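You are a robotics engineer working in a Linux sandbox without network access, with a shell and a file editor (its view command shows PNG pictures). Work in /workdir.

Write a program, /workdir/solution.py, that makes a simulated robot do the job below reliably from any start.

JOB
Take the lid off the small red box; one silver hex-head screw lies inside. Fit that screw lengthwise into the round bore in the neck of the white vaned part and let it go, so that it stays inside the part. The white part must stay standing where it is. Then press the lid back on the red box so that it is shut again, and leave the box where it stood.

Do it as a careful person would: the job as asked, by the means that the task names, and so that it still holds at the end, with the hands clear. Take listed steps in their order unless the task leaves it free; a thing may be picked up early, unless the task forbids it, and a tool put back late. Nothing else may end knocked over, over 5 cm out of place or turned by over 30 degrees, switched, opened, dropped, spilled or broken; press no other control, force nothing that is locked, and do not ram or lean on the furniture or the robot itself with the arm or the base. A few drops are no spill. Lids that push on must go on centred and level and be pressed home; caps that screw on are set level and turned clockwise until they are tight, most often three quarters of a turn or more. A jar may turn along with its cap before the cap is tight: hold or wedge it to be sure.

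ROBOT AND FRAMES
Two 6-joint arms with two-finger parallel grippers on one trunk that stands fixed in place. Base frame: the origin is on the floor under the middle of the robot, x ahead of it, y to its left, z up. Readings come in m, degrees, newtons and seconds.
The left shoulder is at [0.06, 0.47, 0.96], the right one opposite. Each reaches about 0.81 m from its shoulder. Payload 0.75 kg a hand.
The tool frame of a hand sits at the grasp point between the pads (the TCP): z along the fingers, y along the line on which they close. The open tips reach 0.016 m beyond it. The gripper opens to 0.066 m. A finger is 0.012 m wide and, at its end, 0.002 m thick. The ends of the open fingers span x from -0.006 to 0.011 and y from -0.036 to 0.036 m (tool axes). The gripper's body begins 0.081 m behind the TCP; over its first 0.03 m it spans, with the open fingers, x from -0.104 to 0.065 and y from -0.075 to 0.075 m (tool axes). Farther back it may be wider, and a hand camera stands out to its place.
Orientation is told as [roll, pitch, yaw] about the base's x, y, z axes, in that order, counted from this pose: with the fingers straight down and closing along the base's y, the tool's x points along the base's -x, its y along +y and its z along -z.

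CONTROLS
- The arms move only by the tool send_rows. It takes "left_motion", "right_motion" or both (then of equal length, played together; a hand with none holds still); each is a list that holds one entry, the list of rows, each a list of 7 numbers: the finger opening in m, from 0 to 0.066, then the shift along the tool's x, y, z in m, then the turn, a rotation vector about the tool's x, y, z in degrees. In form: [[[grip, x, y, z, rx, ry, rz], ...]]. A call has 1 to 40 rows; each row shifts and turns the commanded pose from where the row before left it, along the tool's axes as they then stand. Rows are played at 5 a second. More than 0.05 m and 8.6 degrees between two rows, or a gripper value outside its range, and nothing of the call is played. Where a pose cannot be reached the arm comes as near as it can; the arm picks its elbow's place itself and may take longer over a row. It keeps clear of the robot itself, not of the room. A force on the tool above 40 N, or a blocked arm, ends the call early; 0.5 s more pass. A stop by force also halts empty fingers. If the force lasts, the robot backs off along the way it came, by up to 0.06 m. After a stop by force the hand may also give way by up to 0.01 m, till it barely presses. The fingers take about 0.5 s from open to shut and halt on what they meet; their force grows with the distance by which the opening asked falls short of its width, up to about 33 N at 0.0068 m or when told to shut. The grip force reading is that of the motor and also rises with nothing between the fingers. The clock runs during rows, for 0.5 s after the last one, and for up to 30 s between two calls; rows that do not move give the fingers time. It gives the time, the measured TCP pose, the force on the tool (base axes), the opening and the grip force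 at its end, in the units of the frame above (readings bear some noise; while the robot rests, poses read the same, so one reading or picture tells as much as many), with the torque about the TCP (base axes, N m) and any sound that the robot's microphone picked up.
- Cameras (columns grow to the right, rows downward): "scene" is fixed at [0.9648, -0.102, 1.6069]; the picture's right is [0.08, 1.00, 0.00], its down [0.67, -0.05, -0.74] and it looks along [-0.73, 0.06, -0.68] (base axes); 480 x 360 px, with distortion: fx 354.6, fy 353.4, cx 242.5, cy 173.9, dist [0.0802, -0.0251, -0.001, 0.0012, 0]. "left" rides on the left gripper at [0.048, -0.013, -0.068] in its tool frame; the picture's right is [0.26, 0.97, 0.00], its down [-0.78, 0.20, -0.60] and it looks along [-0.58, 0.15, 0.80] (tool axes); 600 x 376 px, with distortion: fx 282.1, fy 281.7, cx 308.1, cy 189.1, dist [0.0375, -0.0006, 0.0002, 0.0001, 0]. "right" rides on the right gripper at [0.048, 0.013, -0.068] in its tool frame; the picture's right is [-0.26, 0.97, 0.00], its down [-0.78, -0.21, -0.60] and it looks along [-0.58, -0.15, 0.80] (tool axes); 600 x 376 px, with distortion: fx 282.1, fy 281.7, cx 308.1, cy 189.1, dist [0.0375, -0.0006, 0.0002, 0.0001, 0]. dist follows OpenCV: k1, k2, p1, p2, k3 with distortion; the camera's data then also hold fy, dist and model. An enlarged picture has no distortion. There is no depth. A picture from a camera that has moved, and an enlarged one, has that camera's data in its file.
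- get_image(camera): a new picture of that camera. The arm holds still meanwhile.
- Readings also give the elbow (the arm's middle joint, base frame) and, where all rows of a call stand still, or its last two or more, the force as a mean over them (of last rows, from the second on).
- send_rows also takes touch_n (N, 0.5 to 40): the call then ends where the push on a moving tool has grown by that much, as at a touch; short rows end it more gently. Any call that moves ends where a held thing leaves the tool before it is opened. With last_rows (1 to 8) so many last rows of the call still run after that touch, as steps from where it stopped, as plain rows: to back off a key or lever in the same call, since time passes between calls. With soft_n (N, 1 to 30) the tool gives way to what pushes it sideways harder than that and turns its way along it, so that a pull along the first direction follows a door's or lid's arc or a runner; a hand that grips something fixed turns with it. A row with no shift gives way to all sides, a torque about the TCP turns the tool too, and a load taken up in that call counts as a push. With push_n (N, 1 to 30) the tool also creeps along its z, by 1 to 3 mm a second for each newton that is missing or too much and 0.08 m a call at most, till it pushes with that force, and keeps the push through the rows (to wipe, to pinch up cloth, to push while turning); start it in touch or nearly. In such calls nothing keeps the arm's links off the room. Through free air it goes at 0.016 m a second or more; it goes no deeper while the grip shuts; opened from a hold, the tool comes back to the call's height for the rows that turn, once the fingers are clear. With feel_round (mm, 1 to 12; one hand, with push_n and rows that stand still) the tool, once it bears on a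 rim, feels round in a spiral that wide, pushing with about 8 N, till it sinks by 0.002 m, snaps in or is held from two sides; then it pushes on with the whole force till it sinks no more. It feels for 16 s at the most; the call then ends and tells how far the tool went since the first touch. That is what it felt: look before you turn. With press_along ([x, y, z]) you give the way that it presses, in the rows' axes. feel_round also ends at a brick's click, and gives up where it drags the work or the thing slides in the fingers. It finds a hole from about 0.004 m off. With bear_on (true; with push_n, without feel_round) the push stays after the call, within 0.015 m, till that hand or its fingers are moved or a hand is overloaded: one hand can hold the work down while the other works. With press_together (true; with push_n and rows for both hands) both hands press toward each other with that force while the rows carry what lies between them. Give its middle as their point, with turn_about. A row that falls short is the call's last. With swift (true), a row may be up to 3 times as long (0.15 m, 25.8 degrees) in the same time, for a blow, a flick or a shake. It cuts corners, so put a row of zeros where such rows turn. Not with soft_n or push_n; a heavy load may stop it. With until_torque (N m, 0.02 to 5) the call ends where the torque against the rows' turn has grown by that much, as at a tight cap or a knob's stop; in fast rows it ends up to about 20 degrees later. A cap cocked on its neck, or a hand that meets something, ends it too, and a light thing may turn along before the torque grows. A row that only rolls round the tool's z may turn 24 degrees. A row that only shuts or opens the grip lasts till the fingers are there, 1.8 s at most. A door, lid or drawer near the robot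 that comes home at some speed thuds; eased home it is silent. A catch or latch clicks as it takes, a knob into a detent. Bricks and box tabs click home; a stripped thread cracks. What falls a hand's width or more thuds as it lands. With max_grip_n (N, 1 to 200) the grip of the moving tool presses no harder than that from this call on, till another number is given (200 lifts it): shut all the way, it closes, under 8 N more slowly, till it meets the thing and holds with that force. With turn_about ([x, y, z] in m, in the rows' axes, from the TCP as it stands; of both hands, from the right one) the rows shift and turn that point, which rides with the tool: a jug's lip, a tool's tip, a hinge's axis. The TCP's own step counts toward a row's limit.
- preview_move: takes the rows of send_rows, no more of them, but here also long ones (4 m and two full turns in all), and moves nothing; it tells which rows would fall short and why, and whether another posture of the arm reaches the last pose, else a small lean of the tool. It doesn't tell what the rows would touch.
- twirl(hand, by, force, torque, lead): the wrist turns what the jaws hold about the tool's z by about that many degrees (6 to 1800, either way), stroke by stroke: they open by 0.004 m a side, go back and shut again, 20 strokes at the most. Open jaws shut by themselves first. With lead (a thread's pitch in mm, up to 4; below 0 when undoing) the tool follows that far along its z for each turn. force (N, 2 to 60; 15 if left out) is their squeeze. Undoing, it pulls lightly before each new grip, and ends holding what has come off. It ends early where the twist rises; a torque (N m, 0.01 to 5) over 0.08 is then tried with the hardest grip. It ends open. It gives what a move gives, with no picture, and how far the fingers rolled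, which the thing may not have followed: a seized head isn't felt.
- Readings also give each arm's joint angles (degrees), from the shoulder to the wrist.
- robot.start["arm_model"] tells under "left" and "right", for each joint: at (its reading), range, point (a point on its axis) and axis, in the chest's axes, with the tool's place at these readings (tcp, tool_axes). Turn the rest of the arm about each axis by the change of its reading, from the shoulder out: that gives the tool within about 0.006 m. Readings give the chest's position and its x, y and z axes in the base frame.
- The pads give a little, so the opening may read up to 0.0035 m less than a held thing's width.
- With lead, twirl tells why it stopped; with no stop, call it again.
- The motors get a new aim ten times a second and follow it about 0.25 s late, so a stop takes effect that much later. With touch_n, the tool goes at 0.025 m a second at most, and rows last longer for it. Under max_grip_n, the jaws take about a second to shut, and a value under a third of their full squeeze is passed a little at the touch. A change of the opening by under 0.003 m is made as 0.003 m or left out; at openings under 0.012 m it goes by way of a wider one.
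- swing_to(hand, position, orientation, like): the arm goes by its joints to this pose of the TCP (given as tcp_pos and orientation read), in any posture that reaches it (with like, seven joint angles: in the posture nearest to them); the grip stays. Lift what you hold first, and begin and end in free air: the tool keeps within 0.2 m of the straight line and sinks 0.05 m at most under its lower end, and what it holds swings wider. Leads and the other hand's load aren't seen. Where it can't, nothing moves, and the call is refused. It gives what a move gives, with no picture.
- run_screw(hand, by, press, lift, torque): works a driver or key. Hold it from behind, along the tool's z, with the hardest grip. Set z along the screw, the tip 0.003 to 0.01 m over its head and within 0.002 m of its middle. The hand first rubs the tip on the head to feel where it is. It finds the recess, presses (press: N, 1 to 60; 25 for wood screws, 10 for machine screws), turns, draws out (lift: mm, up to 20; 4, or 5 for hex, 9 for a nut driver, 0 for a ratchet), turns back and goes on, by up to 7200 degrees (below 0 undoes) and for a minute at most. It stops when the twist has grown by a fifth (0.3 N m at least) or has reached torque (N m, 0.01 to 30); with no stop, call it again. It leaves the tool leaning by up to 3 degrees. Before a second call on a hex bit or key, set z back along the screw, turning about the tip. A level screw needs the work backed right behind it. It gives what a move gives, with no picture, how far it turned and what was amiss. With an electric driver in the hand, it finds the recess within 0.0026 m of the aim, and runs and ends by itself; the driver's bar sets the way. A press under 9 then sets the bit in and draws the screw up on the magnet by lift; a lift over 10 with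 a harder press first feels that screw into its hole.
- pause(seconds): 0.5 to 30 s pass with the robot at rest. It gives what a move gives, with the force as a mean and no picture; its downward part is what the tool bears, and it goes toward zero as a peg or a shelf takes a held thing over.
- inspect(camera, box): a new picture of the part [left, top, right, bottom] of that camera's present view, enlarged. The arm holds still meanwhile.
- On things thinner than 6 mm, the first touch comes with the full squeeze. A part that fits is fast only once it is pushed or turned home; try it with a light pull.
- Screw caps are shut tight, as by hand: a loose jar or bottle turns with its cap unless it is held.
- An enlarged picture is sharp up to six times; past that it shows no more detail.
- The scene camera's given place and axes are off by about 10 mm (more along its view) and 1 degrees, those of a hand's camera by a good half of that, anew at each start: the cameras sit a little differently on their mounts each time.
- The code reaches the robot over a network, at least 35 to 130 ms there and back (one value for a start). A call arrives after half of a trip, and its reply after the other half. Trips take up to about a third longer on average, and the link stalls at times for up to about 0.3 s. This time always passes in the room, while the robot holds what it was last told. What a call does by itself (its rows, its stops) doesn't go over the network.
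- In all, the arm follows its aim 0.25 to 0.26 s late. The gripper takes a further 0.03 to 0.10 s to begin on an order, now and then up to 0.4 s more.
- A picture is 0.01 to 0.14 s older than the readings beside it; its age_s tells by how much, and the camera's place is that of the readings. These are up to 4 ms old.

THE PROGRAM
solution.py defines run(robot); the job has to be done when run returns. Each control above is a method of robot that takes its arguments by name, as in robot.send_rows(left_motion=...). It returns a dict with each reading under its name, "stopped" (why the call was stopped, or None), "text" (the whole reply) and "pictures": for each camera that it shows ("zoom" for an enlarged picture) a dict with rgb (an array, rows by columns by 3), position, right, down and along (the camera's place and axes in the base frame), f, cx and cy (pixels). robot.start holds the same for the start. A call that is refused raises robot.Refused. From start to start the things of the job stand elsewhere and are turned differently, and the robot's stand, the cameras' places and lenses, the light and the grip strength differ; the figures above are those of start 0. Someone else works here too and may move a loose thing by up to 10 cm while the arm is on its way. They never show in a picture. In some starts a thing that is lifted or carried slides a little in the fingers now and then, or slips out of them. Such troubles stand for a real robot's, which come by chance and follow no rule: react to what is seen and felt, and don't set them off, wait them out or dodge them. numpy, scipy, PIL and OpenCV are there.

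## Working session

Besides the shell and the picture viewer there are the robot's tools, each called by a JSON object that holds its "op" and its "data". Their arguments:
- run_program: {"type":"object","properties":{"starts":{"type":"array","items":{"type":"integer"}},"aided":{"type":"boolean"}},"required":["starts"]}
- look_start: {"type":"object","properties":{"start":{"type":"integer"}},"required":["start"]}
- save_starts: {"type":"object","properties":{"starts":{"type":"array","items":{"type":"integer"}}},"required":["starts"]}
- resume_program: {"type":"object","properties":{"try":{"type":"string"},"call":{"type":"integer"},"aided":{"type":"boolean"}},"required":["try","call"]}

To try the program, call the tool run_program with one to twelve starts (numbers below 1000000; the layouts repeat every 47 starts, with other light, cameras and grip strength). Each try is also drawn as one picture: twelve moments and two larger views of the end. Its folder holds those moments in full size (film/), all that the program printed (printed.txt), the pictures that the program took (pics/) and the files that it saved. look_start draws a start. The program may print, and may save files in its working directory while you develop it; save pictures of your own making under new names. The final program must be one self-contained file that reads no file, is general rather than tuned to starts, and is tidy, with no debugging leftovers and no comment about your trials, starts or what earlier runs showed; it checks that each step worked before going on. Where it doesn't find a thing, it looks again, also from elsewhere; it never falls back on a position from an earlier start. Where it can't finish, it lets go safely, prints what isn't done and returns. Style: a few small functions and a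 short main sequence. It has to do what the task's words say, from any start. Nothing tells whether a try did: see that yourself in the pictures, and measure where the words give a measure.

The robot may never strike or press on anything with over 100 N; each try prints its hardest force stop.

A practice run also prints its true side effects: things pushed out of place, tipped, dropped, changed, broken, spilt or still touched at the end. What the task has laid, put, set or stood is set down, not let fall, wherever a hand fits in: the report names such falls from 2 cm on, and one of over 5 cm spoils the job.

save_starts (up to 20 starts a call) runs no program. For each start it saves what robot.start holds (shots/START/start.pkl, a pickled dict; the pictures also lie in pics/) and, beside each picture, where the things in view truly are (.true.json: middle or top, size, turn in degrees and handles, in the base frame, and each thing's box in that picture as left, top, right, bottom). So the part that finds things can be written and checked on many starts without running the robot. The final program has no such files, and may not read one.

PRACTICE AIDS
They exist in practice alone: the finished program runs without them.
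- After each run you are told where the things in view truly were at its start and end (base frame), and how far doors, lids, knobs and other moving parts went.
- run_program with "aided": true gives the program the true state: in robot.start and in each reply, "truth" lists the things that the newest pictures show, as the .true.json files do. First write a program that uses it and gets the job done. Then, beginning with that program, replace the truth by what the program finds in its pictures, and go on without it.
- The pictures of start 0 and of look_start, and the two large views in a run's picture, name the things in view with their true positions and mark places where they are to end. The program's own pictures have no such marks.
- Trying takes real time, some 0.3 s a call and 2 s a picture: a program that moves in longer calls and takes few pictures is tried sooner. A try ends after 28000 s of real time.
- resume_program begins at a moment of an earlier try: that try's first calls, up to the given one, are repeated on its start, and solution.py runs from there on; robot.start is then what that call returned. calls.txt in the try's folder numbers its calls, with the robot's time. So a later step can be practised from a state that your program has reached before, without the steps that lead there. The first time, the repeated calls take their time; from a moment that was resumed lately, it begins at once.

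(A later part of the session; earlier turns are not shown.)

```bash
cd /workdir && wc -l dev/src/* && cat dev/src/a_base.py
```

```text
  331 dev/src/a_base.py
  251 dev/src/b_see.py
  196 dev/src/c_room.py
  135 dev/src/d_plan.py
  151 dev/src/e_look.py
  298 dev/src/f_job.py
 1362 total
"""Open the red box, drop its screw into the bore of the white part, and shut the box again."""
import re
from functools import cache
from itertools import islice, product

import cv2
import numpy as np
from numpy.linalg import inv, norm
from scipy.ndimage import distance_transform_edt, map_coordinates
from scipy.optimize import least_squares
from scipy.spatial import cKDTree
from scipy.spatial.transform import Rotation

TABLE = 0.78                          # height of the bench; all lengths in m
BOX = np.array([0.0375, 0.055, 0.045])    # half width, half length, height
LID = np.array([0.0393, 0.0568, 0.0035])
HANDLE = np.array([0.005, 0.025, 0.020])
FLOOR, WALL = 0.004, 0.003            # thickness of the box's floor and walls
SCREW, HEAD = 0.058, 0.017            # the screw's length, and its head across the flats
PART_TOP, NECK, BORE = TABLE + 0.16, 0.029, 0.0215
OPEN, PINCH = 0.066, 0.022            # openings of the fingers: wide, and round the screw
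TIP = np.array([0.003, 0.0, 0.016])   # middle of the fingertips in the tool frame
X, Y, Z = np.eye(3)
DOWN = np.diag([-1.0, 1.0, -1.0])     # the tool's axes with the fingers straight down
STIFFNESS = np.degrees([2.9, 4.3, 4.5, 1.05, 0.95, 1.0])    # of the joints, in N m/rad


class Trouble(Exception):
    """A step did not work out; it may be tried again."""


# ---------------------------------------------------------------- geometry

def frame(rotation=np.eye(3), position=(0, 0, 0)):
    pose = np.eye(4)
    pose[:3, :3], pose[:3, 3] = rotation, position
    return pose


def turn(axis, degrees):
    return cv2.Rodrigues(np.radians(degrees) * np.asarray(axis, float))[0]


def spin(rotation):
    return Rotation.from_matrix(rotation).as_rotvec()


def shifted(pose, by):
    return frame(pose[:3, :3], pose[:3, 3] + by)


def apply(pose, points):
    return np.asarray(points) @ pose[:3, :3].T + pose[:3, 3]


def standing(x, y, yaw=0.0, z=TABLE):
    return frame(turn(Z, yaw), (x, y, z))


def yaw_of(pose):
    return np.degrees(np.arctan2(pose[1, 0], pose[0, 0]))


def distance(a, b):
    return norm(a[:3, 3] - b[:3, 3])


def pointing(azimuth, lean, roll=0.0):
    """Tool axes with the fingers leaning out of the vertical toward an azimuth."""
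    return turn(Z, azimuth) @ turn(Y, -lean) @ DOWN @ turn(Z, roll)


def tip_at(rotation, point):
    return frame(rotation, point - rotation @ TIP)


def between(a, b, share):
    w = spin(a[:3, :3].T @ b[:3, :3])
    return frame(a[:3, :3] @ cv2.Rodrigues(w * share)[0], a[:3, 3] + share * (b[:3, 3] - a[:3, 3]))


def steps(a, b, length, degrees):
    angle = np.degrees(norm(spin(a[:3, :3].T @ b[:3, :3])))
    n = int(max(distance(a, b) / length, angle / degrees)) + 1
    return [between(a, b, (i + 1) / n) for i in range(n)]


# ---------------------------------------------------------------- the arms

class Hand:
    """One arm. q is what its motors read; pose is where the tool truly is, once calibrated."""

    def __init__(self, name, start, call):
        self.name, self.call = name, call
        model, joints = start["arm_model"][name], [0, 1, 3, 4, 5, 6]
        chest = frame(np.transpose(start["chest axes"]), start["chest position"])
        self.points = apply(chest, np.array(model["point"])[joints])
        axes = np.array(model["axis"])[joints] @ chest[:3, :3].T
        self.axes = axes / norm(axes, axis=1, keepdims=True)
        self.twists = np.zeros((6, 4, 4))
        self.twists[:, :3, :3] = np.cross(np.eye(3), self.axes[:, None])
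        self.twists[:, :3, 3] = np.cross(self.points, self.axes)
        self.rest = np.radians(model["at"])[joints]
        self.limits = np.radians(model["range"])[joints]
        self.tool = chest @ frame(Rotation.from_matrix(np.transpose(model["tool_axes"])).as_matrix(), model["tcp"])
        self.side = np.sign(self.points[1, 1])
        self.error = self.usual_error = np.zeros(6)
        self.thing, self.hold = None, frame()    # what the fingers hold, and its pose in the tool frame
        self.read(start)
        self.aim, self.grip = self.fk(self.q), OPEN
        self.mount = inv(self.aim) @ camera_pose(start["pictures"][name])
        self.camera = self.mount

    def links(self, q):
        a = (q - self.rest)[:, None, None]
        links = np.eye(4) + np.sin(a) * self.twists + (1 - np.cos(a)) * (self.twists @ self.twists)
        for i in range(1, 6):
            links[i] = links[i - 1] @ links[i]
        return links

    def fk(self, q):
        return self.links(q)[5] @ self.tool

    def pivots(self, q):
        links = self.links(q)
        rotate = lambda v: np.einsum("nij,nj->ni", links[:, :3, :3], v)
        return rotate(self.points) + links[:, :3, 3], rotate(self.axes)

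    def jacobian(self, q, point):
        points, axes = self.pivots(q)
        return np.vstack([np.cross(axes, point - points).T, axes.T])

    def ik(self, goal, q):
        for _ in range(40):
            pose = self.fk(q)
            miss = np.r_[goal[:3, 3] - pose[:3, 3], spin(goal[:3, :3] @ pose[:3, :3].T)]
            if norm(miss) < 1e-5:
                break
            J = self.jacobian(q, pose[:3, 3])
            step = np.linalg.solve(J.T @ J + 1e-5 * np.eye(6), J.T @ miss)
            q = q + step * min(1, 0.4 / np.abs(step).max())
        return q

    def lags(self, q):
        """How far each joint rests from its command under the hand's weight, and trails it by friction."""
        load = self.jacobian(q, apply(self.fk(q), -0.13 * Z))[2]
        return (np.radians([0, 0.27, -0.38, 0, 0, 0] + [0, 3.6, 0, 6, 2.8, 0] * load),
                np.radians([0.21, 0.17, 0.54, 0.18, 0.3, 0.25] + [0, 2.26, 0, 3.2, 0, 0] * np.abs(load)))

    def reaches(self, goal, stretch=0.592):
        return 0.25 < norm(goal[:3, 3] - 0.2 * goal[:3, 2] - self.points[1]) < stretch

    def azimuth(self, point):
        return np.degrees(np.arctan2(point[1] - self.points[1, 1], point[0] - self.points[1, 0]))

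    def posture(self, goal):
        """True joint angles for a pose, elbow up and forearm little rolled; None if there are none."""
        if not self.reaches(goal):
            return None
        base = np.radians(self.azimuth(goal[:3, 3] - 0.2 * goal[:3, 2])) * self.axes[0, 2]
        for bend, roll in product((1.0, -0.5), (0, 2, -2)):
            q = self.ik(goal, np.array([base, 0.4, 1.4, 0, bend, roll]))
            if np.cos(q[3]) < 0:
                q[3:] = q[3] + np.pi, -q[4], q[5] + np.pi
            q = (q + np.pi) % (2 * np.pi) - np.pi
            if np.abs(self.fk(q) - goal).max() < 1e-3 and q[2] > 0.3:
                return q if np.all((self.limits - (q - self.usual_error)[:, None]) * [-1, 1] > 0.1) else None
        return None

    def read(self, reply):
        value = lambda key: reply[f"{self.name}_{key}"]
        rotation = Rotation.from_euler("xyz", value("orientation"), degrees=True).as_matrix() @ DOWN
        self.q = self.ik(frame(rotation, value("tcp_pos")), np.radians(np.delete(value("joint angles"), 2)))
        self.width = value("width")
        if self.width < 0.003:
            self.thing = None

    @property
    def angles(self):
        return self.q + self.error

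    @property
    def pose(self):
        return self.fk(self.angles)

    @property
    def load(self):
        return apply(self.hold, POINTS[self.thing])

    @property
    def command(self):
        return self.ik(self.aim, self.q)

    def settle(self, q):
        """Let the robot itself swing to these joint readings, so that the commanded pose is known again."""
        self.aim = self.fk(q)
        orientation = Rotation.from_matrix(self.aim[:3, :3] @ DOWN).as_euler("xyz", degrees=True)
        self.call("swing_to", hand=self.name, position=self.aim[:3, 3].tolist(), orientation=orientation.tolist(),
                  like=np.insert(np.degrees(q), 2, 0).tolist())

    def play(self, path, **options):
        """Lead the commanded pose along a path of joint angles."""
        rows = []
        for q in path:
            for pose in steps(self.aim, self.fk(q), 0.045, 8):
                step, self.aim = inv(self.aim) @ pose, pose
                rows.append([self.grip, *step[:3, 3].tolist(), *np.degrees(spin(step[:3, :3])).tolist()])
        for first in range(0, len(rows), 40):
            reply = self.call("send_rows", **{f"{self.name}_motion": [rows[first:first + 40]]}, **options)
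            if reply["stopped"]:
                self.aim = self.fk(self.q)
                raise Trouble(reply["stopped"])
            if "out of reach" in reply["text"]:
                self.settle(self.q)
                raise Trouble(f"the {self.name} arm fell short of its way")

    def move(self, goal, step=0.02, trim=0):
        """Go straight to a pose, leading each joint by its lag; then trim what is left, so many times."""
        q, lag, path = self.q, self.command - self.q, []
        for pose in steps(self.pose, goal, step, 250 * step):
            last, q = q, self.ik(pose, q + self.error) - self.error
            sag, friction = self.lags(q)
            lag = lag + np.clip(np.abs(q - last) / 7e-4, 0, 1) * (sag + friction * np.sign(q - last) - lag)
            path.append(q + lag)
        self.play(path)
        for _ in range(trim):
            if distance(self.pose, goal) < 0.0007:
                break
            miss, lag = q - self.q, self.command - self.q
            lead = np.where(miss > 0, np.maximum(lag, sag + 0.7 * friction), np.minimum(lag, sag - 0.7 * friction))
            self.play([np.where(np.abs(miss) > 5e-4, q + lead, self.q + lag)])

    def swing(self, *postures):
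        """Go by the joints through these postures."""
        path, last = [self.command], self.q
        for q in np.array(postures) - self.error:
            sag, friction = self.lags(q)
            end, last = q + sag + friction * np.sign(q - last), q
            path += list(np.linspace(path[-1], end, int(np.abs(end - path[-1]).sum() / 0.12) + 2))
        self.play(path[2:])

    def pushing(self, force, point):
        """How far the command must lead the joints for the hand to exert this force at a point."""
        bend = self.jacobian(self.angles, point)[:3].T @ force / STIFFNESS
        sag, friction = self.lags(self.q)
        return bend + sag + friction * np.clip(bend / 0.005, -1, 1)

    def relax(self):
        self.play([self.q + self.lags(self.q)[0]])

    def jaws(self, width):
        if width != self.grip:
            self.grip = width
            self.play([self.command])

    def look(self):
        return View(self.call("get_image", camera=self.name)["pictures"][self.name], self)


# ---------------------------------------------------------------- pictures

def camera_pose(picture):
    axes = np.transpose([picture["right"], picture["down"], picture["along"]])
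    return frame(Rotation.from_matrix(axes).as_matrix(), picture["position"])


class View:
    """A hand camera's picture, freed of distortion, with the joint angles at which it was taken."""

    def __init__(self, picture, hand):
        f = picture["f"]
        self.K = np.array([[f, 0, picture["cx"]], [0, picture.get("fy", f), picture["cy"]], [0, 0, 1]])
        self.size = np.array(picture["rgb"].shape[1::-1])
        maps = cv2.initUndistortRectifyMap(self.K, np.array(picture.get("dist", [0.0] * 5)), None, self.K,
                                           self.size.tolist(), cv2.CV_32FC1)
        self.rgb = cv2.remap(picture["rgb"].astype(np.float32), *maps, cv2.INTER_LINEAR, borderMode=cv2.BORDER_REPLICATE)
        self.grey = cv2.GaussianBlur(self.rgb[..., 1], (0, 0), 0.7)
        self.valid = (np.min(maps, 0) > 2) & (maps[0] < self.size[0] - 3) & (maps[1] < self.size[1] - 3)
        self.hand, self.width = hand, hand.width
        self.q = hand.ik(camera_pose(picture) @ inv(hand.mount), hand.q)

    @property
    def pose(self):
        return self.hand.fk(self.q + self.hand.error) @ self.hand.camera

    def project(self, points, pose=None):
        p = apply(inv(self.pose if pose is None else pose), points) @ self.K.T
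        return p[..., :2] / np.maximum(p[..., 2:], 0.005)

    def onto(self, pixels, z):
        """Where the rays of these pixels meet the level plane at height z."""
        pose = self.pose
        rays = np.c_[pixels, np.ones(len(pixels))] @ (pose[:3, :3] @ inv(self.K)).T
        return pose[:3, 3] + rays * (z - pose[2, 3]) / np.minimum(rays[:, 2:], -1e-3)

    def covered(self, points, margin=2):
        """Mask of what a convex body, given by its points, covers of the picture."""
        mask, points = np.zeros(self.valid.shape, np.uint8), points[apply(inv(self.pose), points)[:, 2] > 0.015]
        if len(points) > 2:
            cv2.fillConvexPoly(mask, cv2.convexHull(self.project(points).astype(np.int32)), 1)
        return cv2.dilate(mask, np.ones((2 * margin + 1,) * 2)) > 0

    def clear(self, bodies=()):
        """Mask of the pixels that are hidden neither by this hand's fingers nor by the given bodies."""
        tool = self.pose @ inv(self.hand.camera)
        fingers = [self.covered(apply(tool, finger_points(self.width, [side]))) for side in (1, -1)]
        return self.valid & ~np.any(fingers + [self.covered(body, 6) for body in bodies], 0)


def sample(image, pixels, order=1):
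    return map_coordinates(image.astype(np.float32), [pixels[..., 1], pixels[..., 0]], order=order)


def normals_of(tangents):
    return tangents[..., ::-1] * [1, -1] / (norm(tangents, axis=-1, keepdims=True) + 1e-9)


def fit_edges(grey, usable, contour, x, spread):
    """Adjust x till a contour lies on dark-to-bright edges; gives x and the share of it that does."""
    first = x
    for reach in (5, 3, 2):
        pixels, normals = contour(x)
        probes = pixels[:, None] + normals[:, None] * np.arange(-reach, reach + 0.1, 0.25)[:, None]
        rise = sample(grey, probes + 0.7 * normals[:, None]) - sample(grey, probes - 0.7 * normals[:, None])
        found = probes[np.arange(len(pixels)), rise.argmax(1)]
        good = (rise.max(1) > 4) & (sample(usable, probes, 0).min(1) > 0)
        misses = lambda y: ((contour(y)[0] - found) * normals).sum(1)[good]
        x = least_squares(lambda y: np.r_[misses(y), 0.5 * (y - first) / spread], x,
                          loss="cauchy", f_scale=0.5, x_scale=spread, max_nfev=15).x
    return x, (np.abs(misses(x)) < 0.8).sum() / len(pixels)
```

```bash
cd /workdir && cat dev/src/b_see.py
```

```text
# ---------------------------------------------------------------- the red box and its lid

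def slab(half_x, half_y, radius, heights):
    """The corners of an upright block with rounded vertical edges."""
    angles = np.linspace(0, np.pi / 2, 4)
    corner = np.c_[half_x + radius * (np.cos(angles) - 1), half_y + radius * (np.sin(angles) - 1)]
    return np.array([[sx * x, sy * y, z] for (x, y), sx, sy, z in product(corner, (1, -1), (1, -1), heights)])


OPEN_BOX = [np.vstack([slab(*BOX[:2] - inset, 0.008 - inset, [z]) for inset, z in
                       ((0.0011, 0.0015), (0, 0.009), (0, BOX[2] - 0.0022), (0.0022, BOX[2]))])]
LOOSE_LID = [slab(*LID[:2], 0.0016, (0, LID[2])), slab(*HANDLE[:2], 0.002, (LID[2], HANDLE[2] - 0.0005))]
SHUT_BOX = OPEN_BOX + [part + BOX[2] * Z for part in LOOSE_LID]
LABEL = np.array(list(product([-BOX[0]], (-0.035, 0.035), (-0.02, 0.0295))))    # the white notch in the box's front


def redness(view):
    """How red each pixel is once the colour cast is taken out, and the mask of the red ones."""
    rgb = cv2.GaussianBlur(view.rgb, (0, 0), 0.7)
    plain = rgb[(rgb.max(2) < 1.7 * rgb.min(2)) & (rgb[..., 1] > 25)]
    if len(plain) > 500:
        rgb = rgb / np.median(plain / plain[:, 1:2], axis=0)
    red = rgb[..., 0] - rgb[..., 1]
    mask = (red > 0.36 * rgb[..., 0]) & (red > 14) & (rgb[..., 0] > 1.15 * rgb[..., 2])
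    return red, cv2.morphologyEx(mask.astype(np.uint8), cv2.MORPH_OPEN, np.ones((3, 3), np.uint8))


def red_patches(view, hidden=()):
    """Each sizeable red patch: its convex hull, and those points of its outline that are true edges."""
    (red, mask), clear, patches = redness(view), view.clear(hidden), []
    for contour in cv2.findContours(mask * clear, cv2.RETR_EXTERNAL, cv2.CHAIN_APPROX_NONE)[0]:
        if cv2.contourArea(contour) < 400:
            continue
        hull, pixels = cv2.convexHull(contour), contour[:, 0].astype(float)
        normals = -normals_of(np.roll(pixels, -3, 0) - np.roll(pixels, 3, 0))
        probes = pixels[:, None] + normals[:, None] * np.arange(-3, 3.1, 0.25)[:, None]
        levels = sample(red, probes)
        inside = np.clip((levels - levels[:, -1:]) / (levels[:, :1] - levels[:, -1:] + 1e-6), 0, 1).mean(1)
        edge = pixels + normals * (6.25 * inside - 2.58)[:, None]
        dent = np.array([cv2.pointPolygonTest(hull, tuple(p), True) for p in pixels])
        good = (sample(clear, probes[:, -1], 0) > 0) & (dent < 0.04 * np.sqrt(cv2.contourArea(hull)))
        if good.sum() > 30:
            patches.append((hull[:, 0], edge[good][::1 + good.sum() // 150]))
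    return patches


def outline_misses(view, camera, pixels, shape):
    """Signed distances in pixels from the red silhouette of a shape, seen from a camera pose in its frame."""
    def misses(part):
        corners = view.project(part, camera)
        hull = corners[cv2.convexHull(corners.astype(np.float32), returnPoints=False)[:, 0]]
        normals = normals_of(np.roll(hull, -1, 0) - hull)
        return (pixels @ normals.T - (hull * normals).sum(1)).max(1)

    whole = np.min([misses(part) for part in shape], 0)
    return np.maximum(whole, -misses(LABEL)) if shape[0] is OPEN_BOX[0] and camera[0, 3] < -BOX[0] else whole


def robust_fit(misses, x, spread, scales):
    first = x
    for scale in scales:
        x = least_squares(lambda y: np.r_[misses(y), scale * np.tanh((y - first) / spread / 3) * 3], x,
                          loss="cauchy", f_scale=scale, x_scale=spread, max_nfev=20).x
    return x


def fit_red(sightings, shape, pose):
    """Fit the place of a red thing together with the joint errors of the arms that saw it.
    Gives its pose, those errors, and by how many pixels the worst of the outlines misses."""
    hands = list(dict.fromkeys(view.hand for view, _ in sightings))
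    errors = lambda x: dict(zip(hands, x[3:].reshape(-1, 6)))
    place = lambda x: standing(*x[:3], pose[2, 3])

    def misses(x):
        return [outline_misses(view, inv(place(x)) @ view.hand.fk(view.q + errors(x)[view.hand]) @ view.hand.camera,
                               pixels, shape) for view, pixels in sightings]

    x = robust_fit(lambda x: np.concatenate(misses(x)), np.r_[pose[:2, 3], yaw_of(pose), np.ravel([h.usual_error for h in hands])],
                   np.r_[0.03, 0.03, 15, [0.02] * 6 * len(hands)], (20, 5, 2, 0.7))
    return place(x), errors(x), max(np.percentile(np.abs(m), 70) for m in misses(x))


def recognise(view, shape, near=None, hidden=()):
    """The pose, joint errors and edge points of the red patch that has this shape; None if there is none."""
    corners, fits = np.vstack(shape), []
    for hull, pixels in red_patches(view, hidden):
        middle = view.onto(hull, TABLE + corners[:, 2].mean()).mean(0)
        if norm(middle - (view.pose if near is None else near)[:3, 3]) > (0.8 if near is None else 0.16):
            continue
        for yaw in (0, 60, -60):
            pose, errors, miss = fit_red([(view, pixels)], shape, standing(*middle[:2], yaw + (0 if near is None else yaw_of(near))))
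            seen = view.project(apply(pose, corners), view.hand.fk(view.q + errors[view.hand]) @ view.hand.camera)
            share = cv2.contourArea(hull) / cv2.contourArea(cv2.convexHull(seen.astype(np.float32)))
            if miss < 1.2 and 0.6 < share < 1.15 and np.abs(errors[view.hand] - view.hand.usual_error).max() < 0.12:
                fits.append((miss, pose, errors[view.hand], pixels))
                if miss < 0.5:
                    break
    return min(fits, key=lambda fit: fit[0])[1:] if fits else None


def fit_held_lid(view, expected):
    """The lid's pose in the frame of the hand that holds it."""
    patches = red_patches(view)
    if not patches:
        raise Trouble("the lid is not in the hand")
    pixels = max(patches, key=lambda patch: cv2.contourArea(patch[0]))[1]
    grasp = frame(position=HANDLE[2] / 2 * Z)
    place = lambda x: expected @ grasp @ frame(cv2.Rodrigues(x[3:])[0], x[:3]) @ inv(grasp)
    misses = lambda x: outline_misses(view, inv(place(x)) @ view.hand.camera, pixels, LOOSE_LID[:1])
    x = robust_fit(misses, np.zeros(6), np.array([0.004, 0.003, 0.004, 0.04, 0.08, 0.08]), (20, 5, 2, 0.7))
    note("held lid", x[:3] * 1e3, np.degrees(x[3:]), np.percentile(np.abs(misses(x)), [50, 70, 90]))  # dbg
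    if np.median(np.abs(misses(x))) > 1.5:
        raise Trouble("the lid is not in the hand")
    return place(x)


def find_screw(view, floor, mask):
    """The pose of the bright, screw-sized streak within a mask, lying at this height; its head is toward +y."""
    light = cv2.GaussianBlur(view.rgb.min(2), (0, 0), 0.8)
    if mask.sum() < 500:
        return None
    bright = ((light > 1.5 * np.median(light[mask]) + 12) & mask).astype(np.uint8)
    count, labels = cv2.connectedComponents(cv2.morphologyEx(bright, cv2.MORPH_CLOSE, np.ones((7, 7))))
    found = []
    for label in range(1, count):
        points = view.onto(np.argwhere(labels == label)[:, ::-1], floor + HEAD / 2)[:, :2]
        if len(points) > 60:
            axes = np.linalg.svd(points - points.mean(0), full_matrices=False)[2]
            along, across = axes @ points.T
            low, high = np.percentile(along, [0.5, 99.5])
            breadth = np.ptp(np.percentile(across, [2, 98]))
            note("   streak", round(high - low, 4), round(breadth, 4), len(points))  # dbg
            if abs(high - low - SCREW) < 0.014 and 0.004 < breadth < 0.026:
                middle = np.array([(low + high) / 2, np.median(across)]) @ axes
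                head = axes[0] * np.sign(across[along > (low + high) / 2].std() - across[along < (low + high) / 2].std())
                found.append((abs(high - low - SCREW), standing(*middle, np.degrees(np.arctan2(-head[0], head[1])), floor)))
    return min(found, key=lambda item: item[0])[1] if found else None


def screw_in_bore(view, mouth):
    """Whether a view from straight above shows the screw's bright end in the dark depth of the bore."""
    light = cv2.GaussianBlur(view.grey, (0, 0), 1.0)
    depth = mouth - 0.1 * Z + grid((-0.005, -0.005), (0.0051, 0.0051), 0.001).reshape(-1, 1, 3)
    middle, wall = (sample(light, view.project(depth + circle(radius, 0, 12))) for radius in (0.004, 0.014))
    ratio = np.log((np.median(middle, 1) + 5) / (np.median(wall, 1) + 5))
    note("   bore", round(ratio.min(), 2), round(ratio.max(), 2), np.median(middle), np.median(wall))  # dbg
    return ratio.max() > -ratio.min()


# ---------------------------------------------------------------- the white part and the bench

def circle(radius, z, count=36):
    angles = np.linspace(0, 2 * np.pi, count, endpoint=False)
    return np.c_[radius * np.cos(angles), radius * np.sin(angles), np.full(count, z)]


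def grid(low, high, gap):
    xs, ys = np.meshgrid(np.arange(low[0], high[0], gap), np.arange(low[1], high[1], gap), indexing="ij")
    return np.dstack([xs, ys, np.zeros_like(xs)])


def spot_mouth(view, around, span, hidden):
    """The likeliest place of the white part's mouth in a view, and how well it stands out there."""
    places, clear = grid(around[:2] - span, around[:2] + span, 0.003).reshape(-1, 1, 3), view.clear(hidden)
    places = places[sample(clear, view.project(places[:, 0] + PART_TOP * Z), 0) > 0]
    if len(places) == 0:
        return around, 0
    light = np.log(cv2.GaussianBlur(view.rgb.min(2), (0, 0), 1.2) + 15)
    light = np.where(clear, light - np.median(light[clear]), 0)
    ring = lambda image, radius, z: sample(image, view.project(places + circle(radius, z, 16)))
    rim = ring(light, (NECK + BORE) / 2, PART_TOP)
    edges = sum(np.minimum(rim - ring(light, radius, PART_TOP), 0.4).mean(1) for radius in (BORE - 0.005, NECK + 0.005))
    foot = np.median(ring(light, 0.035, TABLE + 0.075) + 1 - ring(clear, 0.035, TABLE + 0.075), 1)
    score = edges * np.maximum(np.minimum(np.median(rim, 1), foot + 0.4), 0)
    return places[score.argmax(), 0] + PART_TOP * Z, score.max()


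def find_mouth(view, around, span, hidden=()):
    """The middle of the bore's mouth, from the two edges of its bright rim; None if it does not show."""
    def contour(x):
        pixels = [view.project(x + circle(radius, 0, 60)) for radius in (BORE, NECK)]
        normals = [side * normals_of(np.roll(p, -1, 0) - np.roll(p, 1, 0)) for p, side in zip(pixels, (-1, 1))]
        return np.vstack(pixels), np.vstack(normals)

    mouth, score = spot_mouth(view, around, span, hidden)
    if score < 0.15:
        span < 0.2 and note("   no mouth", round(score, 2))  # dbg
        return None
    mouth, share = fit_edges(view.grey, view.clear(hidden), contour, mouth, np.array([0.02, 0.02, 0.008]))
    note("   mouth", mouth * 1e3, round(score, 2), round(share, 2))  # dbg
    return mouth if share > 0.45 and abs(mouth[2] - PART_TOP) < 0.025 else None


CELL = 0.005
BENCH = grid((0.1, -0.6), (0.8, 0.65), CELL) + TABLE * Z


def bare_bench(view, seeds, box):
    """Which cells of BENCH a view shows as the smooth surface that runs round the seed points, or as the box."""
    soft = cv2.GaussianBlur(np.log(view.grey + 20), (0, 0), 1.2)
    smooth = (np.hypot(*np.gradient(soft)) < 0.012) & view.clear()
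    labels = cv2.connectedComponents(cv2.erode(smooth.astype(np.uint8), np.ones((3, 3))))[1]
    votes = np.bincount(sample(labels, view.project(seeds), 0).astype(int))
    bench = np.isin(labels, [label for label in np.flatnonzero(votes >= 6) if label]) | view.covered(box) & view.clear()
    return sample(cv2.dilate(bench.astype(np.uint8), np.ones((7, 7))), view.project(BENCH), 0) > 0


def map_bench(views, box, mouth):
    """Two maps of distances: to whatever is not bare bench, and to the large unknown things that stand on it."""
    seeds = np.vstack([box[:3, 3] + circle(0.08, 0), [p for p in circle(0.07, TABLE) + mouth * [1, 1, 0] if p[0] > mouth[0]]])
    bare = np.any([bare_bench(view, seeds, apply(box, np.vstack(SHUT_BOX))) for view in views], 0)
    wider_than = lambda mask, size: cv2.morphologyEx(mask.astype(np.uint8), cv2.MORPH_OPEN, cv2.getStructuringElement(
        cv2.MORPH_ELLIPSE, (int(size / CELL),) * 2)) > 0
    taken = wider_than(~bare, 0.016)
    tall = wider_than(taken & (np.cumsum(bare, 0) > 4) & (norm(BENCH[..., :2] - mouth[:2], axis=2) > 0.08), 0.056)
    return [CELL * distance_transform_edt(~mask) for mask in (taken, tall)]


def lookup(distances, points):
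    return map_coordinates(distances, ((points[:, :2] - BENCH[0, 0, :2]) / CELL).T, order=0, mode="nearest")


# ---------------------------------------------------------------- calibration

FINGER_EDGES = np.array([[[17.5, 22.35, -30], [7.98, 2.14, 17.19]], [[7.98, -0.07, 17.19], [-1.85, -0.07, 17.19]],
                         [[-1.85, -0.07, 17.19], [-22.52, 5.62, -40]]]) / 1000


def calibrate_camera(hand, views):
    """Find how the camera really sits on the hand, from the silhouette of the open fingers."""
    view, grey = views[0], np.max([v.grey for v in views], 0)
    points, ahead = [], []
    for side, ((a, b), count) in product((1, -1), zip(FINGER_EDGES + Y * OPEN / 2, (20, 6, 20))):
        line = np.linspace(a, b, count + 2)[1:-1] * [1, side, 1]
        points += list(line)
        ahead += list(line - side * 0.01 * (b - a) * [1, side, 1])
    camera = lambda x: shifted(hand.mount, x[:3]) @ frame(cv2.Rodrigues(x[3:])[0])

    def contour(x):
        pixels = view.project(points, camera(x))
        return pixels, normals_of(view.project(ahead, camera(x)) - pixels)

    grid = np.array(list(product(np.arange(-0.018, 0.0181, 0.0015), repeat=3)))
    pixels, normals = view.project(points - grid[:, None], hand.mount), contour(np.zeros(6))[1]
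    soft = cv2.GaussianBlur(np.log(grey + 10), (0, 0), 1.5)
    rise = np.clip(sample(soft, pixels + 2 * normals) - sample(soft, pixels - 2 * normals), -0.1, 0.4)
    x, share = fit_edges(grey, view.valid, contour, np.r_[grid[rise.mean(1).argmax()], 0, 0, 0], np.repeat([0.005, 0.006], 3))
    if share < 0.4:
        raise Trouble(f"the {hand.name} camera does not show its fingers")
    hand.camera = camera(x)
```

```bash
cd /workdir && cat dev/src/c_room.py dev/src/d_plan.py
```

```text
# ---------------------------------------------------------------- keeping clear

def shell(low, high, gap=0.012):
    """Points over the faces of a block."""
    axes = [np.linspace(a, b, int((b - a) / gap) + 2) for a, b in zip(low, high)]
    points = np.array(list(product(*axes)))
    return points[(np.isclose(points, low) | np.isclose(points, high)).any(1)]


def finger_points(width, sides=(1, -1)):
    z, knots = np.arange(0.016, -0.076, -0.005), [-0.075, -0.047, -0.03, -0.01, 0.016]
    xs = [np.interp(z, knots, v) for v in ([-0.02, -0.03, -0.021, -0.012, -0.003], [0.02, 0.03, 0.021, 0.014, 0.008])]
    ys = [np.interp(z, knots, v) + width / 2 for v in ([0.007, 0.006, 0.004, 0.002, 0], [0.027, 0.027, 0.022, 0.013, 0.002])]
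    return np.vstack([np.c_[x, side * y, z] for x, y, side in product(xs, ys, sides)])


GRIPPER = np.vstack([shell([-0.02, -0.075, -0.098], [0.02, 0.075, -0.075]),
                     shell([-0.105, -0.025, -0.137], [-0.058, 0.025, -0.093]),
                     shell([0.042, -0.03, -0.092], [0.065, 0.03, -0.062]),
                     shell([-0.038, -0.033, -0.23], [0.033, 0.033, -0.09], 0.018)])


FIXTURES = np.array([[[0.51, 0.12, 1.17], [9, 9, 9]],       # blocks of the room to keep out of: the scanner's leads,
                     [[0.57, 0.02, 1.05], [9, 9, 9]],       # the scanner,
                     [[0.42, -9, 0], [9, -0.40, 9]],        # the side wall of the booth,
                     [[-9, -9, 0], [0.2, 9, 0.83]]])        # and the robot's own stand
SLABS = {"box": np.array([LID[0], LID[1], BOX[2] + HANDLE[2]]), "lid": np.array([LID[0], LID[1], HANDLE[2]])}
POINTS = {"lid": shell(LID * [-1, -1, 0], LID, 0.02), None: np.zeros((0, 3)),
          "screw": shell([-HEAD / 2, -SCREW / 2, 0.002], [HEAD / 2, SCREW / 2, HEAD], 0.02)}
FOREARM = np.array([[radius * c, radius * s, along] for radius, (c, s, _), along in product([0.04], circle(1, 0, 8), np.arange(0, 0.25, 0.03))])


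@cache
def tool_points(width):
    return np.vstack([finger_points(width), GRIPPER])


def body(hand, q, width=None):
    """Points over an arm from the forearm to the fingertips."""
    points, axes = hand.pivots(q)
    across = np.cross(axes[2], axes[3])
    forearm = frame(np.c_[axes[2], across, axes[3] * np.sign(axes[3] @ (points[2] - points[4]))], points[4])
    return np.vstack([apply(hand.fk(q), tool_points(hand.grip if width is None else width)), apply(forearm, FOREARM)])


def outside(excess):
    """Signed distance from a solid, given how far each point lies beyond each of its faces."""
    return norm(np.maximum(excess, 0), axis=1) + np.minimum(excess.max(1), 0)


def from_block(points, pose, size):
    p = apply(inv(pose), points)
    return outside(np.c_[np.abs(p[:, :2]) - size[:2], p[:, 2] - size[2], -p[:, 2]]).min()


def from_part(points, mouth):
    """Clearance from the white part: a wide foot and a narrow neck."""
    return min(outside(np.c_[norm(points[:, :2] - mouth[:2], axis=1) - radius, points[:, 2] - mouth[2] + below]).min()
               for radius, below in ((0.05, 0.09), (NECK + 0.003, 0)))


class Cell:
    """The two hands, and what is known of the things on the bench."""

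    def __init__(self, robot):
        self.robot, self.hands = robot, [Hand(name, robot.start, self.call) for name in ("left", "right")]
        self.box = self.lid = self.mouth = self.home = self.free = self.tall = None
        self.shut, self.dice = True, np.random.default_rng(0)

    def call(self, control, **arguments):
        """Use one of the robot's controls; keep the readings, and note when the lid is heard to pop or snap."""
        try:
            reply = getattr(self.robot, control)(**arguments)
        except self.robot.Refused as refusal:
            raise Trouble(refusal) from None
        for hand in self.hands:
            if f"{hand.name}_tcp_pos" in reply:
                hand.read(reply)
        for sound in re.findall(r"pop|snap", "".join(re.findall(r"heard:.*", reply["text"]))):
            self.shut = sound == "snap"
        return reply

    def holding(self, thing):
        return next((hand for hand in self.hands if hand.thing == thing), None)

    def nearest_first(self, pose):
        return sorted(self.hands, key=lambda hand: norm(hand.points[1] - pose[:3, 3]))

    def other(self, hand):
        return self.hands[hand is self.hands[0]]

    def beside(self, hand, q=None):
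        """A function that gives the clearance of points from the other arm, as it stands or at a posture."""
        other = self.other(hand)
        tree = cKDTree(body(other, other.angles if q is None else q))
        return lambda points: tree.query(points, distance_upper_bound=0.06)[0].min() - 0.008

    def gap(self, points):
        """Clearance from the bench, the things that stand on it (but for the red ones) and what hangs over it."""
        above = points[:, 2] - PART_TOP
        gaps = [(points[:, 2] - TABLE).min() + 0.008] + [np.maximum(low - points, points - high).max(1).min() for low, high in FIXTURES]
        if self.tall is None:
            return min(*gaps, above.min())
        return min(*gaps, np.maximum(lookup(self.tall, points), above).min(), from_part(points, self.mouth))

    def red_gap(self, points):
        poses = {"box": self.box, "lid": self.lid}
        return min([from_block(points, pose, SLABS[name]) for name, pose in poses.items() if pose is not None], default=1)

    def room_for(self, pose, margin):
        """Whether the bench is bare under a box or lid at this pose."""
        points = apply(pose, POINTS["lid"])
        return lookup(self.free, points).min() > margin and from_part(points, self.mouth) > 0.02

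    def posture(self, hand, pose, width, margin=0.015, tips=True, beside=None):
        """Joint angles for a pose, if it is in reach with a bent wrist and clear of things; else None."""
        q = hand.posture(pose) if hand.reaches(pose) and self.gap(apply(pose, GRIPPER[::3])) > margin else None
        if q is None or abs(q[4]) < 0.25:
            return None
        points = body(hand, q, width)
        points = points if tips else points[norm(points - pose[:3, 3], axis=1) > 0.045]
        return q if min(self.gap(points), (beside or self.beside(hand))(points)) > margin else None


def home(hand):
    return frame(DOWN, (0.27, 0.36 * hand.side, 1.12))


def route(start, goal, free, dice, low, high):
    """Postures that lead from start to goal in straight, free pieces; sought at random between low and high."""
    clear = lambda a, b: all(map(free, np.linspace(a, b, int(np.abs(b - a).sum() / 0.07) + 2)[1:]))
    nearest = lambda ways, q: min(ways, key=lambda way: norm(way[-1] - q))
    trees, out, back = ([[start]], [[goal]]), [start], [goal]
    for attempt in range(800):
        if out and clear(out[-1], back[-1]):
            way, postures = out + back[::-1], [start]
            while len(way) > 1:
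                way = way[next(i for i in range(len(way) - 1, 0, -1) if i == 1 or clear(way[0], way[i])):]
                postures.append(way[0])
            return postures[1:]
        side, lure, out = attempt % 2, dice.uniform(low, high), None
        way = nearest(trees[side], lure)
        q = way[-1] + (lure - way[-1]) * min(1, dice.uniform(0.2, 0.9) / norm(lure - way[-1]))
        if clear(way[-1], q):
            trees[side].append(way + [q])
            out, back = (nearest(tree, q) for tree in trees)
    return None


def travel(cell, hand, goal):
    """Swing to a posture, by way of other postures where things are in the way."""
    if goal is None:
        raise Trouble(f"the {hand.name} hand does not reach")
    beside = cell.beside(hand)

    def gap(q):
        points = np.vstack([body(hand, q), apply(hand.fk(q), hand.load)])
        return min(cell.gap(points), cell.red_gap(points), beside(points))

    ends = [(hand.angles, gap(hand.angles)), (goal, max(gap(goal), 0.004))]
    free = lambda q: gap(q) > min(0.026, *(room - 0.003 + 0.025 * norm(q - end) for end, room in ends))
    span = np.array([hand.angles, goal, hand.posture(home(hand))])
    way = route(hand.angles, goal, free, cell.dice, np.maximum(span.min(0) - 0.35, hand.limits[:, 0] + 0.15),
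                np.minimum(span.max(0) + 0.25, hand.limits[:, 1] - 0.15))
    if way is None:
        raise Trouble(f"the {hand.name} hand has no clear way")
    len(way) > 1 and note("    route", hand.name, len(way))  # dbg
    hand.swing(*way)


def park(cell, hand):
    hand.error = hand.usual_error
    if distance(hand.pose, home(hand)) > 0.04:
        travel(cell, hand, hand.posture(home(hand)))
    hand.jaws(hand.grip if hand.thing else OPEN)


def view_pose(hand, rotation, target, length, laden=False):
    """The pose from which the camera sees a target at this distance: between the open fingers, or past a load."""
    ray = turn(X, 15 * hand.side) @ turn(Y, -14) @ Z if laden else turn(Y, -21) @ Z
    return frame(rotation, target - rotation @ (hand.camera[:3, 3] * [1, laden, 1] + length * ray))


def outlooks(cell, hand, target, lengths, height=TABLE):
    """Clear postures that keep the hand above a height and show a target, each with the camera's place."""
    found = []
    for azimuth, lean, roll in product((-30, 0, 30), (0, 20, 40, 55), (-50, 0, 50, -130, 130)):
        for length in lengths:
            pose = view_pose(hand, pointing(hand.azimuth(target) + azimuth, lean, roll), target, length, bool(hand.thing))
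            if hand.reaches(pose) and apply(pose, np.vstack([TIP, GRIPPER]))[:, 2].min() > height + 0.03:
                q = cell.posture(hand, pose, hand.grip, 0.03)
                if q is not None and cell.red_gap(body(hand, q)) > 0.03:
                    found.append((q, (pose @ hand.camera)[:3, 3]))
                    break
    return found

# ---------------------------------------------------------------- choosing poses

def first(items):
    return next((item for item in items if item is not None), None)


def lid_on(box):
    return shifted(box, BOX[2] * Z)


def handle_grips(cell, hand, *lids):
    """Ways to pinch the handle by its ends at all these poses of the lid, in its frame; the most upright first."""
    for lean, roll in product((0, 12, -12, 24, -24, 34, -34), (0, 180)):
        rotation = pointing(0, lean, roll)
        grip = tip_at(rotation, 0.0135 * Z + 0.008 * rotation[:, 2])
        if all(handle_posture(cell, hand, lid, grip) is not None for lid in lids):
            yield grip


def carrier(cell, *lids):
    """A hand, with its grip, that can take the lid to all these poses; None if there is none."""
    return first((hand, grip) for hand in cell.nearest_first(lids[0]) for grip in handle_grips(cell, hand, *lids))


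def handle_posture(cell, hand, lid, grip):
    """The posture for a grip on the handle, if the lid can also be looked at from just behind it."""
    pose = lid @ grip
    if cell.posture(hand, view_pose(hand, pose[:3, :3], lid[:3, 3] + 0.01 * Z * np.sign(TABLE + 0.02 - lid[2, 3]), 0.17), OPEN) is None:
        return None
    return cell.posture(hand, pose, OPEN, tips=False)


def wall_push(cell, hand, box, beside):
    """A pose in the box's frame that sets the shut fingers against an end wall, and that wall's inward normal."""
    for skew, end, lean, roll in product((0, 15, -15, 28, -28, 40, -40), (1, -1), (62, 54), (35, -35, 0, 60, -60, 85, -85)):
        inward = -end * Y
        push = tip_at(pointing(-90 * end + skew, lean, roll), -inward * (BOX[1] + 0.002) + 0.036 * Z)
        poses = [box @ shifted(push, -0.012 * inward), view_pose(hand, (box @ push)[:3, :3], apply(box, 0.035 * Z), 0.22), box @ push]
        if hand.reaches(poses[2], 0.56) and all(cell.posture(hand, pose, width, 0.014, beside=beside) is not None
                                                 for pose, width in zip(poses, (0, OPEN, 0))):
            return push, inward
    return None


def wall_gap(points):
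    """How far points in the box's frame keep inside its walls."""
    low = points[points[:, 2] < BOX[2] + 0.002]
    return (BOX[:2] - WALL - np.abs(low[:, :2])).min()


def screw_grips(screw, box=None):
    """Ways to pinch a lying screw across its shank, as tool poses in its frame, the best first."""
    ways = []
    for lean, roll, along in product((0, 8, -8, 16, -16, 28, -28), (0, 180), (-0.014, -0.006, 0.002, 0.008, 0.013)):
        side = 0 if box is None else np.degrees(np.arctan(apply(inv(screw) @ box, along * Y)[0] / 0.05))
        rotation = turn(Y, side) @ pointing(90, lean, roll)
        grip = tip_at(rotation, along * Y + (0.0085 + 0.002 * abs(side) / 20) * Z + 0.006 * rotation[:, 2])
        gap = 1 if box is None else wall_gap(apply(inv(box) @ screw @ grip, finger_points(PINCH)))
        if gap > -0.002:
            ways.append((min(gap, 0.003) - 0.1 * abs(along - 0.008) - 0.00002 * abs(lean + 8), grip))
    return [grip for _, grip in sorted(ways, key=lambda way: -way[0])]


def insertion(cell, hand, grip, ends=(1, -1)):
    """A tool pose, counted from the mouth, that holds a screw so gripped upright in the bore, and how deep.
    With end 1 the screw's tip is down, with -1 its head."""
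    at = lambda pose: shifted(pose, cell.mouth)
    for end, depth, skew in product(ends, (0.022, 0.014, 0.008), (20, -20, 40, -40, 0, 60, -60, 80, -80)):
        upright = frame(turn(X, 90 * end), (SCREW / 2 - depth) * Z) @ shifted(grip, -HEAD / 2 * Z)
        heading = np.degrees(np.arctan2(upright[1, 2], upright[0, 2]))
        pose = frame(turn(Z, hand.azimuth(cell.mouth) + skew - heading)) @ upright
        poses = [at(shifted(pose, (depth + 0.015) * Z)), mouth_view(hand, pose, cell.mouth)]
        if (pose[2, 2] < 0.01 and all(map(hand.reaches, poses)) and cell.posture(hand, at(pose), PINCH, 0.005) is not None
                and all(cell.posture(hand, p, 0.01) is not None for p in poses)):
            return pose, depth
    return None


def mouth_view(hand, pose, mouth):
    """The pose, turned like the given one or tipped down from it, from which the mouth is looked at."""
    lean = np.degrees(np.arccos(-pose[2, 2]))
    across = np.cross(Z, pose[:3, 2])
    rotation = turn(across / norm(across), max(lean - (68 if pose[2, 0] > 0 else 35), 0)) @ pose[:3, :3]
    return view_pose(hand, rotation, mouth, 0.18, True)


def screw_plan(cell, hand, screw, box, end=1):
    """A grip with which this hand can both take the screw and put it into the bore."""
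    for grip in screw_grips(screw, box):
        pose = screw @ grip
        target = screw[:3, 3] if box is None else apply(box, 0.035 * Z)
        poses = [shifted(pose, -0.06 * pose[:3, 2]), view_pose(hand, pose[:3, :3], target, 0.17)]
        if (end * grip[1, 2] < 0.01 and all(map(hand.reaches, poses)) and cell.posture(hand, pose, PINCH, 0.012, tips=False) is not None
                and all(cell.posture(hand, p, OPEN) is not None for p in poses) and insertion(cell, hand, grip, [end])):
            return grip
    return None


def opening_plan(cell, box):
    """For the box at this pose: the hand that takes the handle, its grip, and the other hand's push on the wall."""
    for lifter in cell.nearest_first(box):
        holder = cell.other(lifter)
        for grip in islice(handle_grips(cell, lifter, lid_on(box)), 3):
            push = wall_push(cell, holder, box, cell.beside(holder, lifter.posture(lid_on(box) @ grip)))
            if (push and lid_spot(cell, lifter, grip, box) is not None and any(
                    screw_plan(cell, hand, box @ frame(position=(0, 0.012, FLOOR)), box) is not None for hand in cell.hands)):
                return lifter, grip, *push
    return None


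def places_round(pose, gap, yaws):
    """Poses on the bench, in the order of how far they are shifted and turned from this one."""
    shifts = np.arange(-0.24, 0.241, gap)
    moves = sorted(product(shifts, shifts, yaws), key=lambda move: np.hypot(*move[:2]) + abs(move[2]) / 700)
    return (standing(pose[0, 3] + dx, pose[1, 3] + dy, yaw_of(pose) + yaw) for dx, dy, yaw in moves)


def working_place(cell):
    """The nearest place to which the box can be carried so that both hands can work on it."""
    for place in places_round(cell.box, 0.03, (0, 20, -20, 40, -40, 60, -60, 80, -80)):
        if (all(cell.room_for(pose, 0.004) for pose in steps(cell.box, place, 0.03, 30)[::-1])
                and carrier(cell, lid_on(place), lid_on(cell.box)) and opening_plan(cell, place)):
            return place
    raise Trouble("the two hands cannot both reach the box")


def lid_spot(cell, hand, grip, box):
    """A bare place near the box on which this hand can lay the lid; None if there is none."""
    for spot in places_round(box, 0.02, (0, 30, -30, 60, -60, 90, -90)):
        if (cell.room_for(spot, 0.008) and from_block(apply(spot, POINTS["lid"]), box, SLABS["box"]) > 0.028
                and from_block(apply(spot @ grip, finger_points(OPEN)), box, SLABS["box"]) > 0.02
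                and handle_posture(cell, hand, spot, grip) is not None):
            return spot
    return None
```

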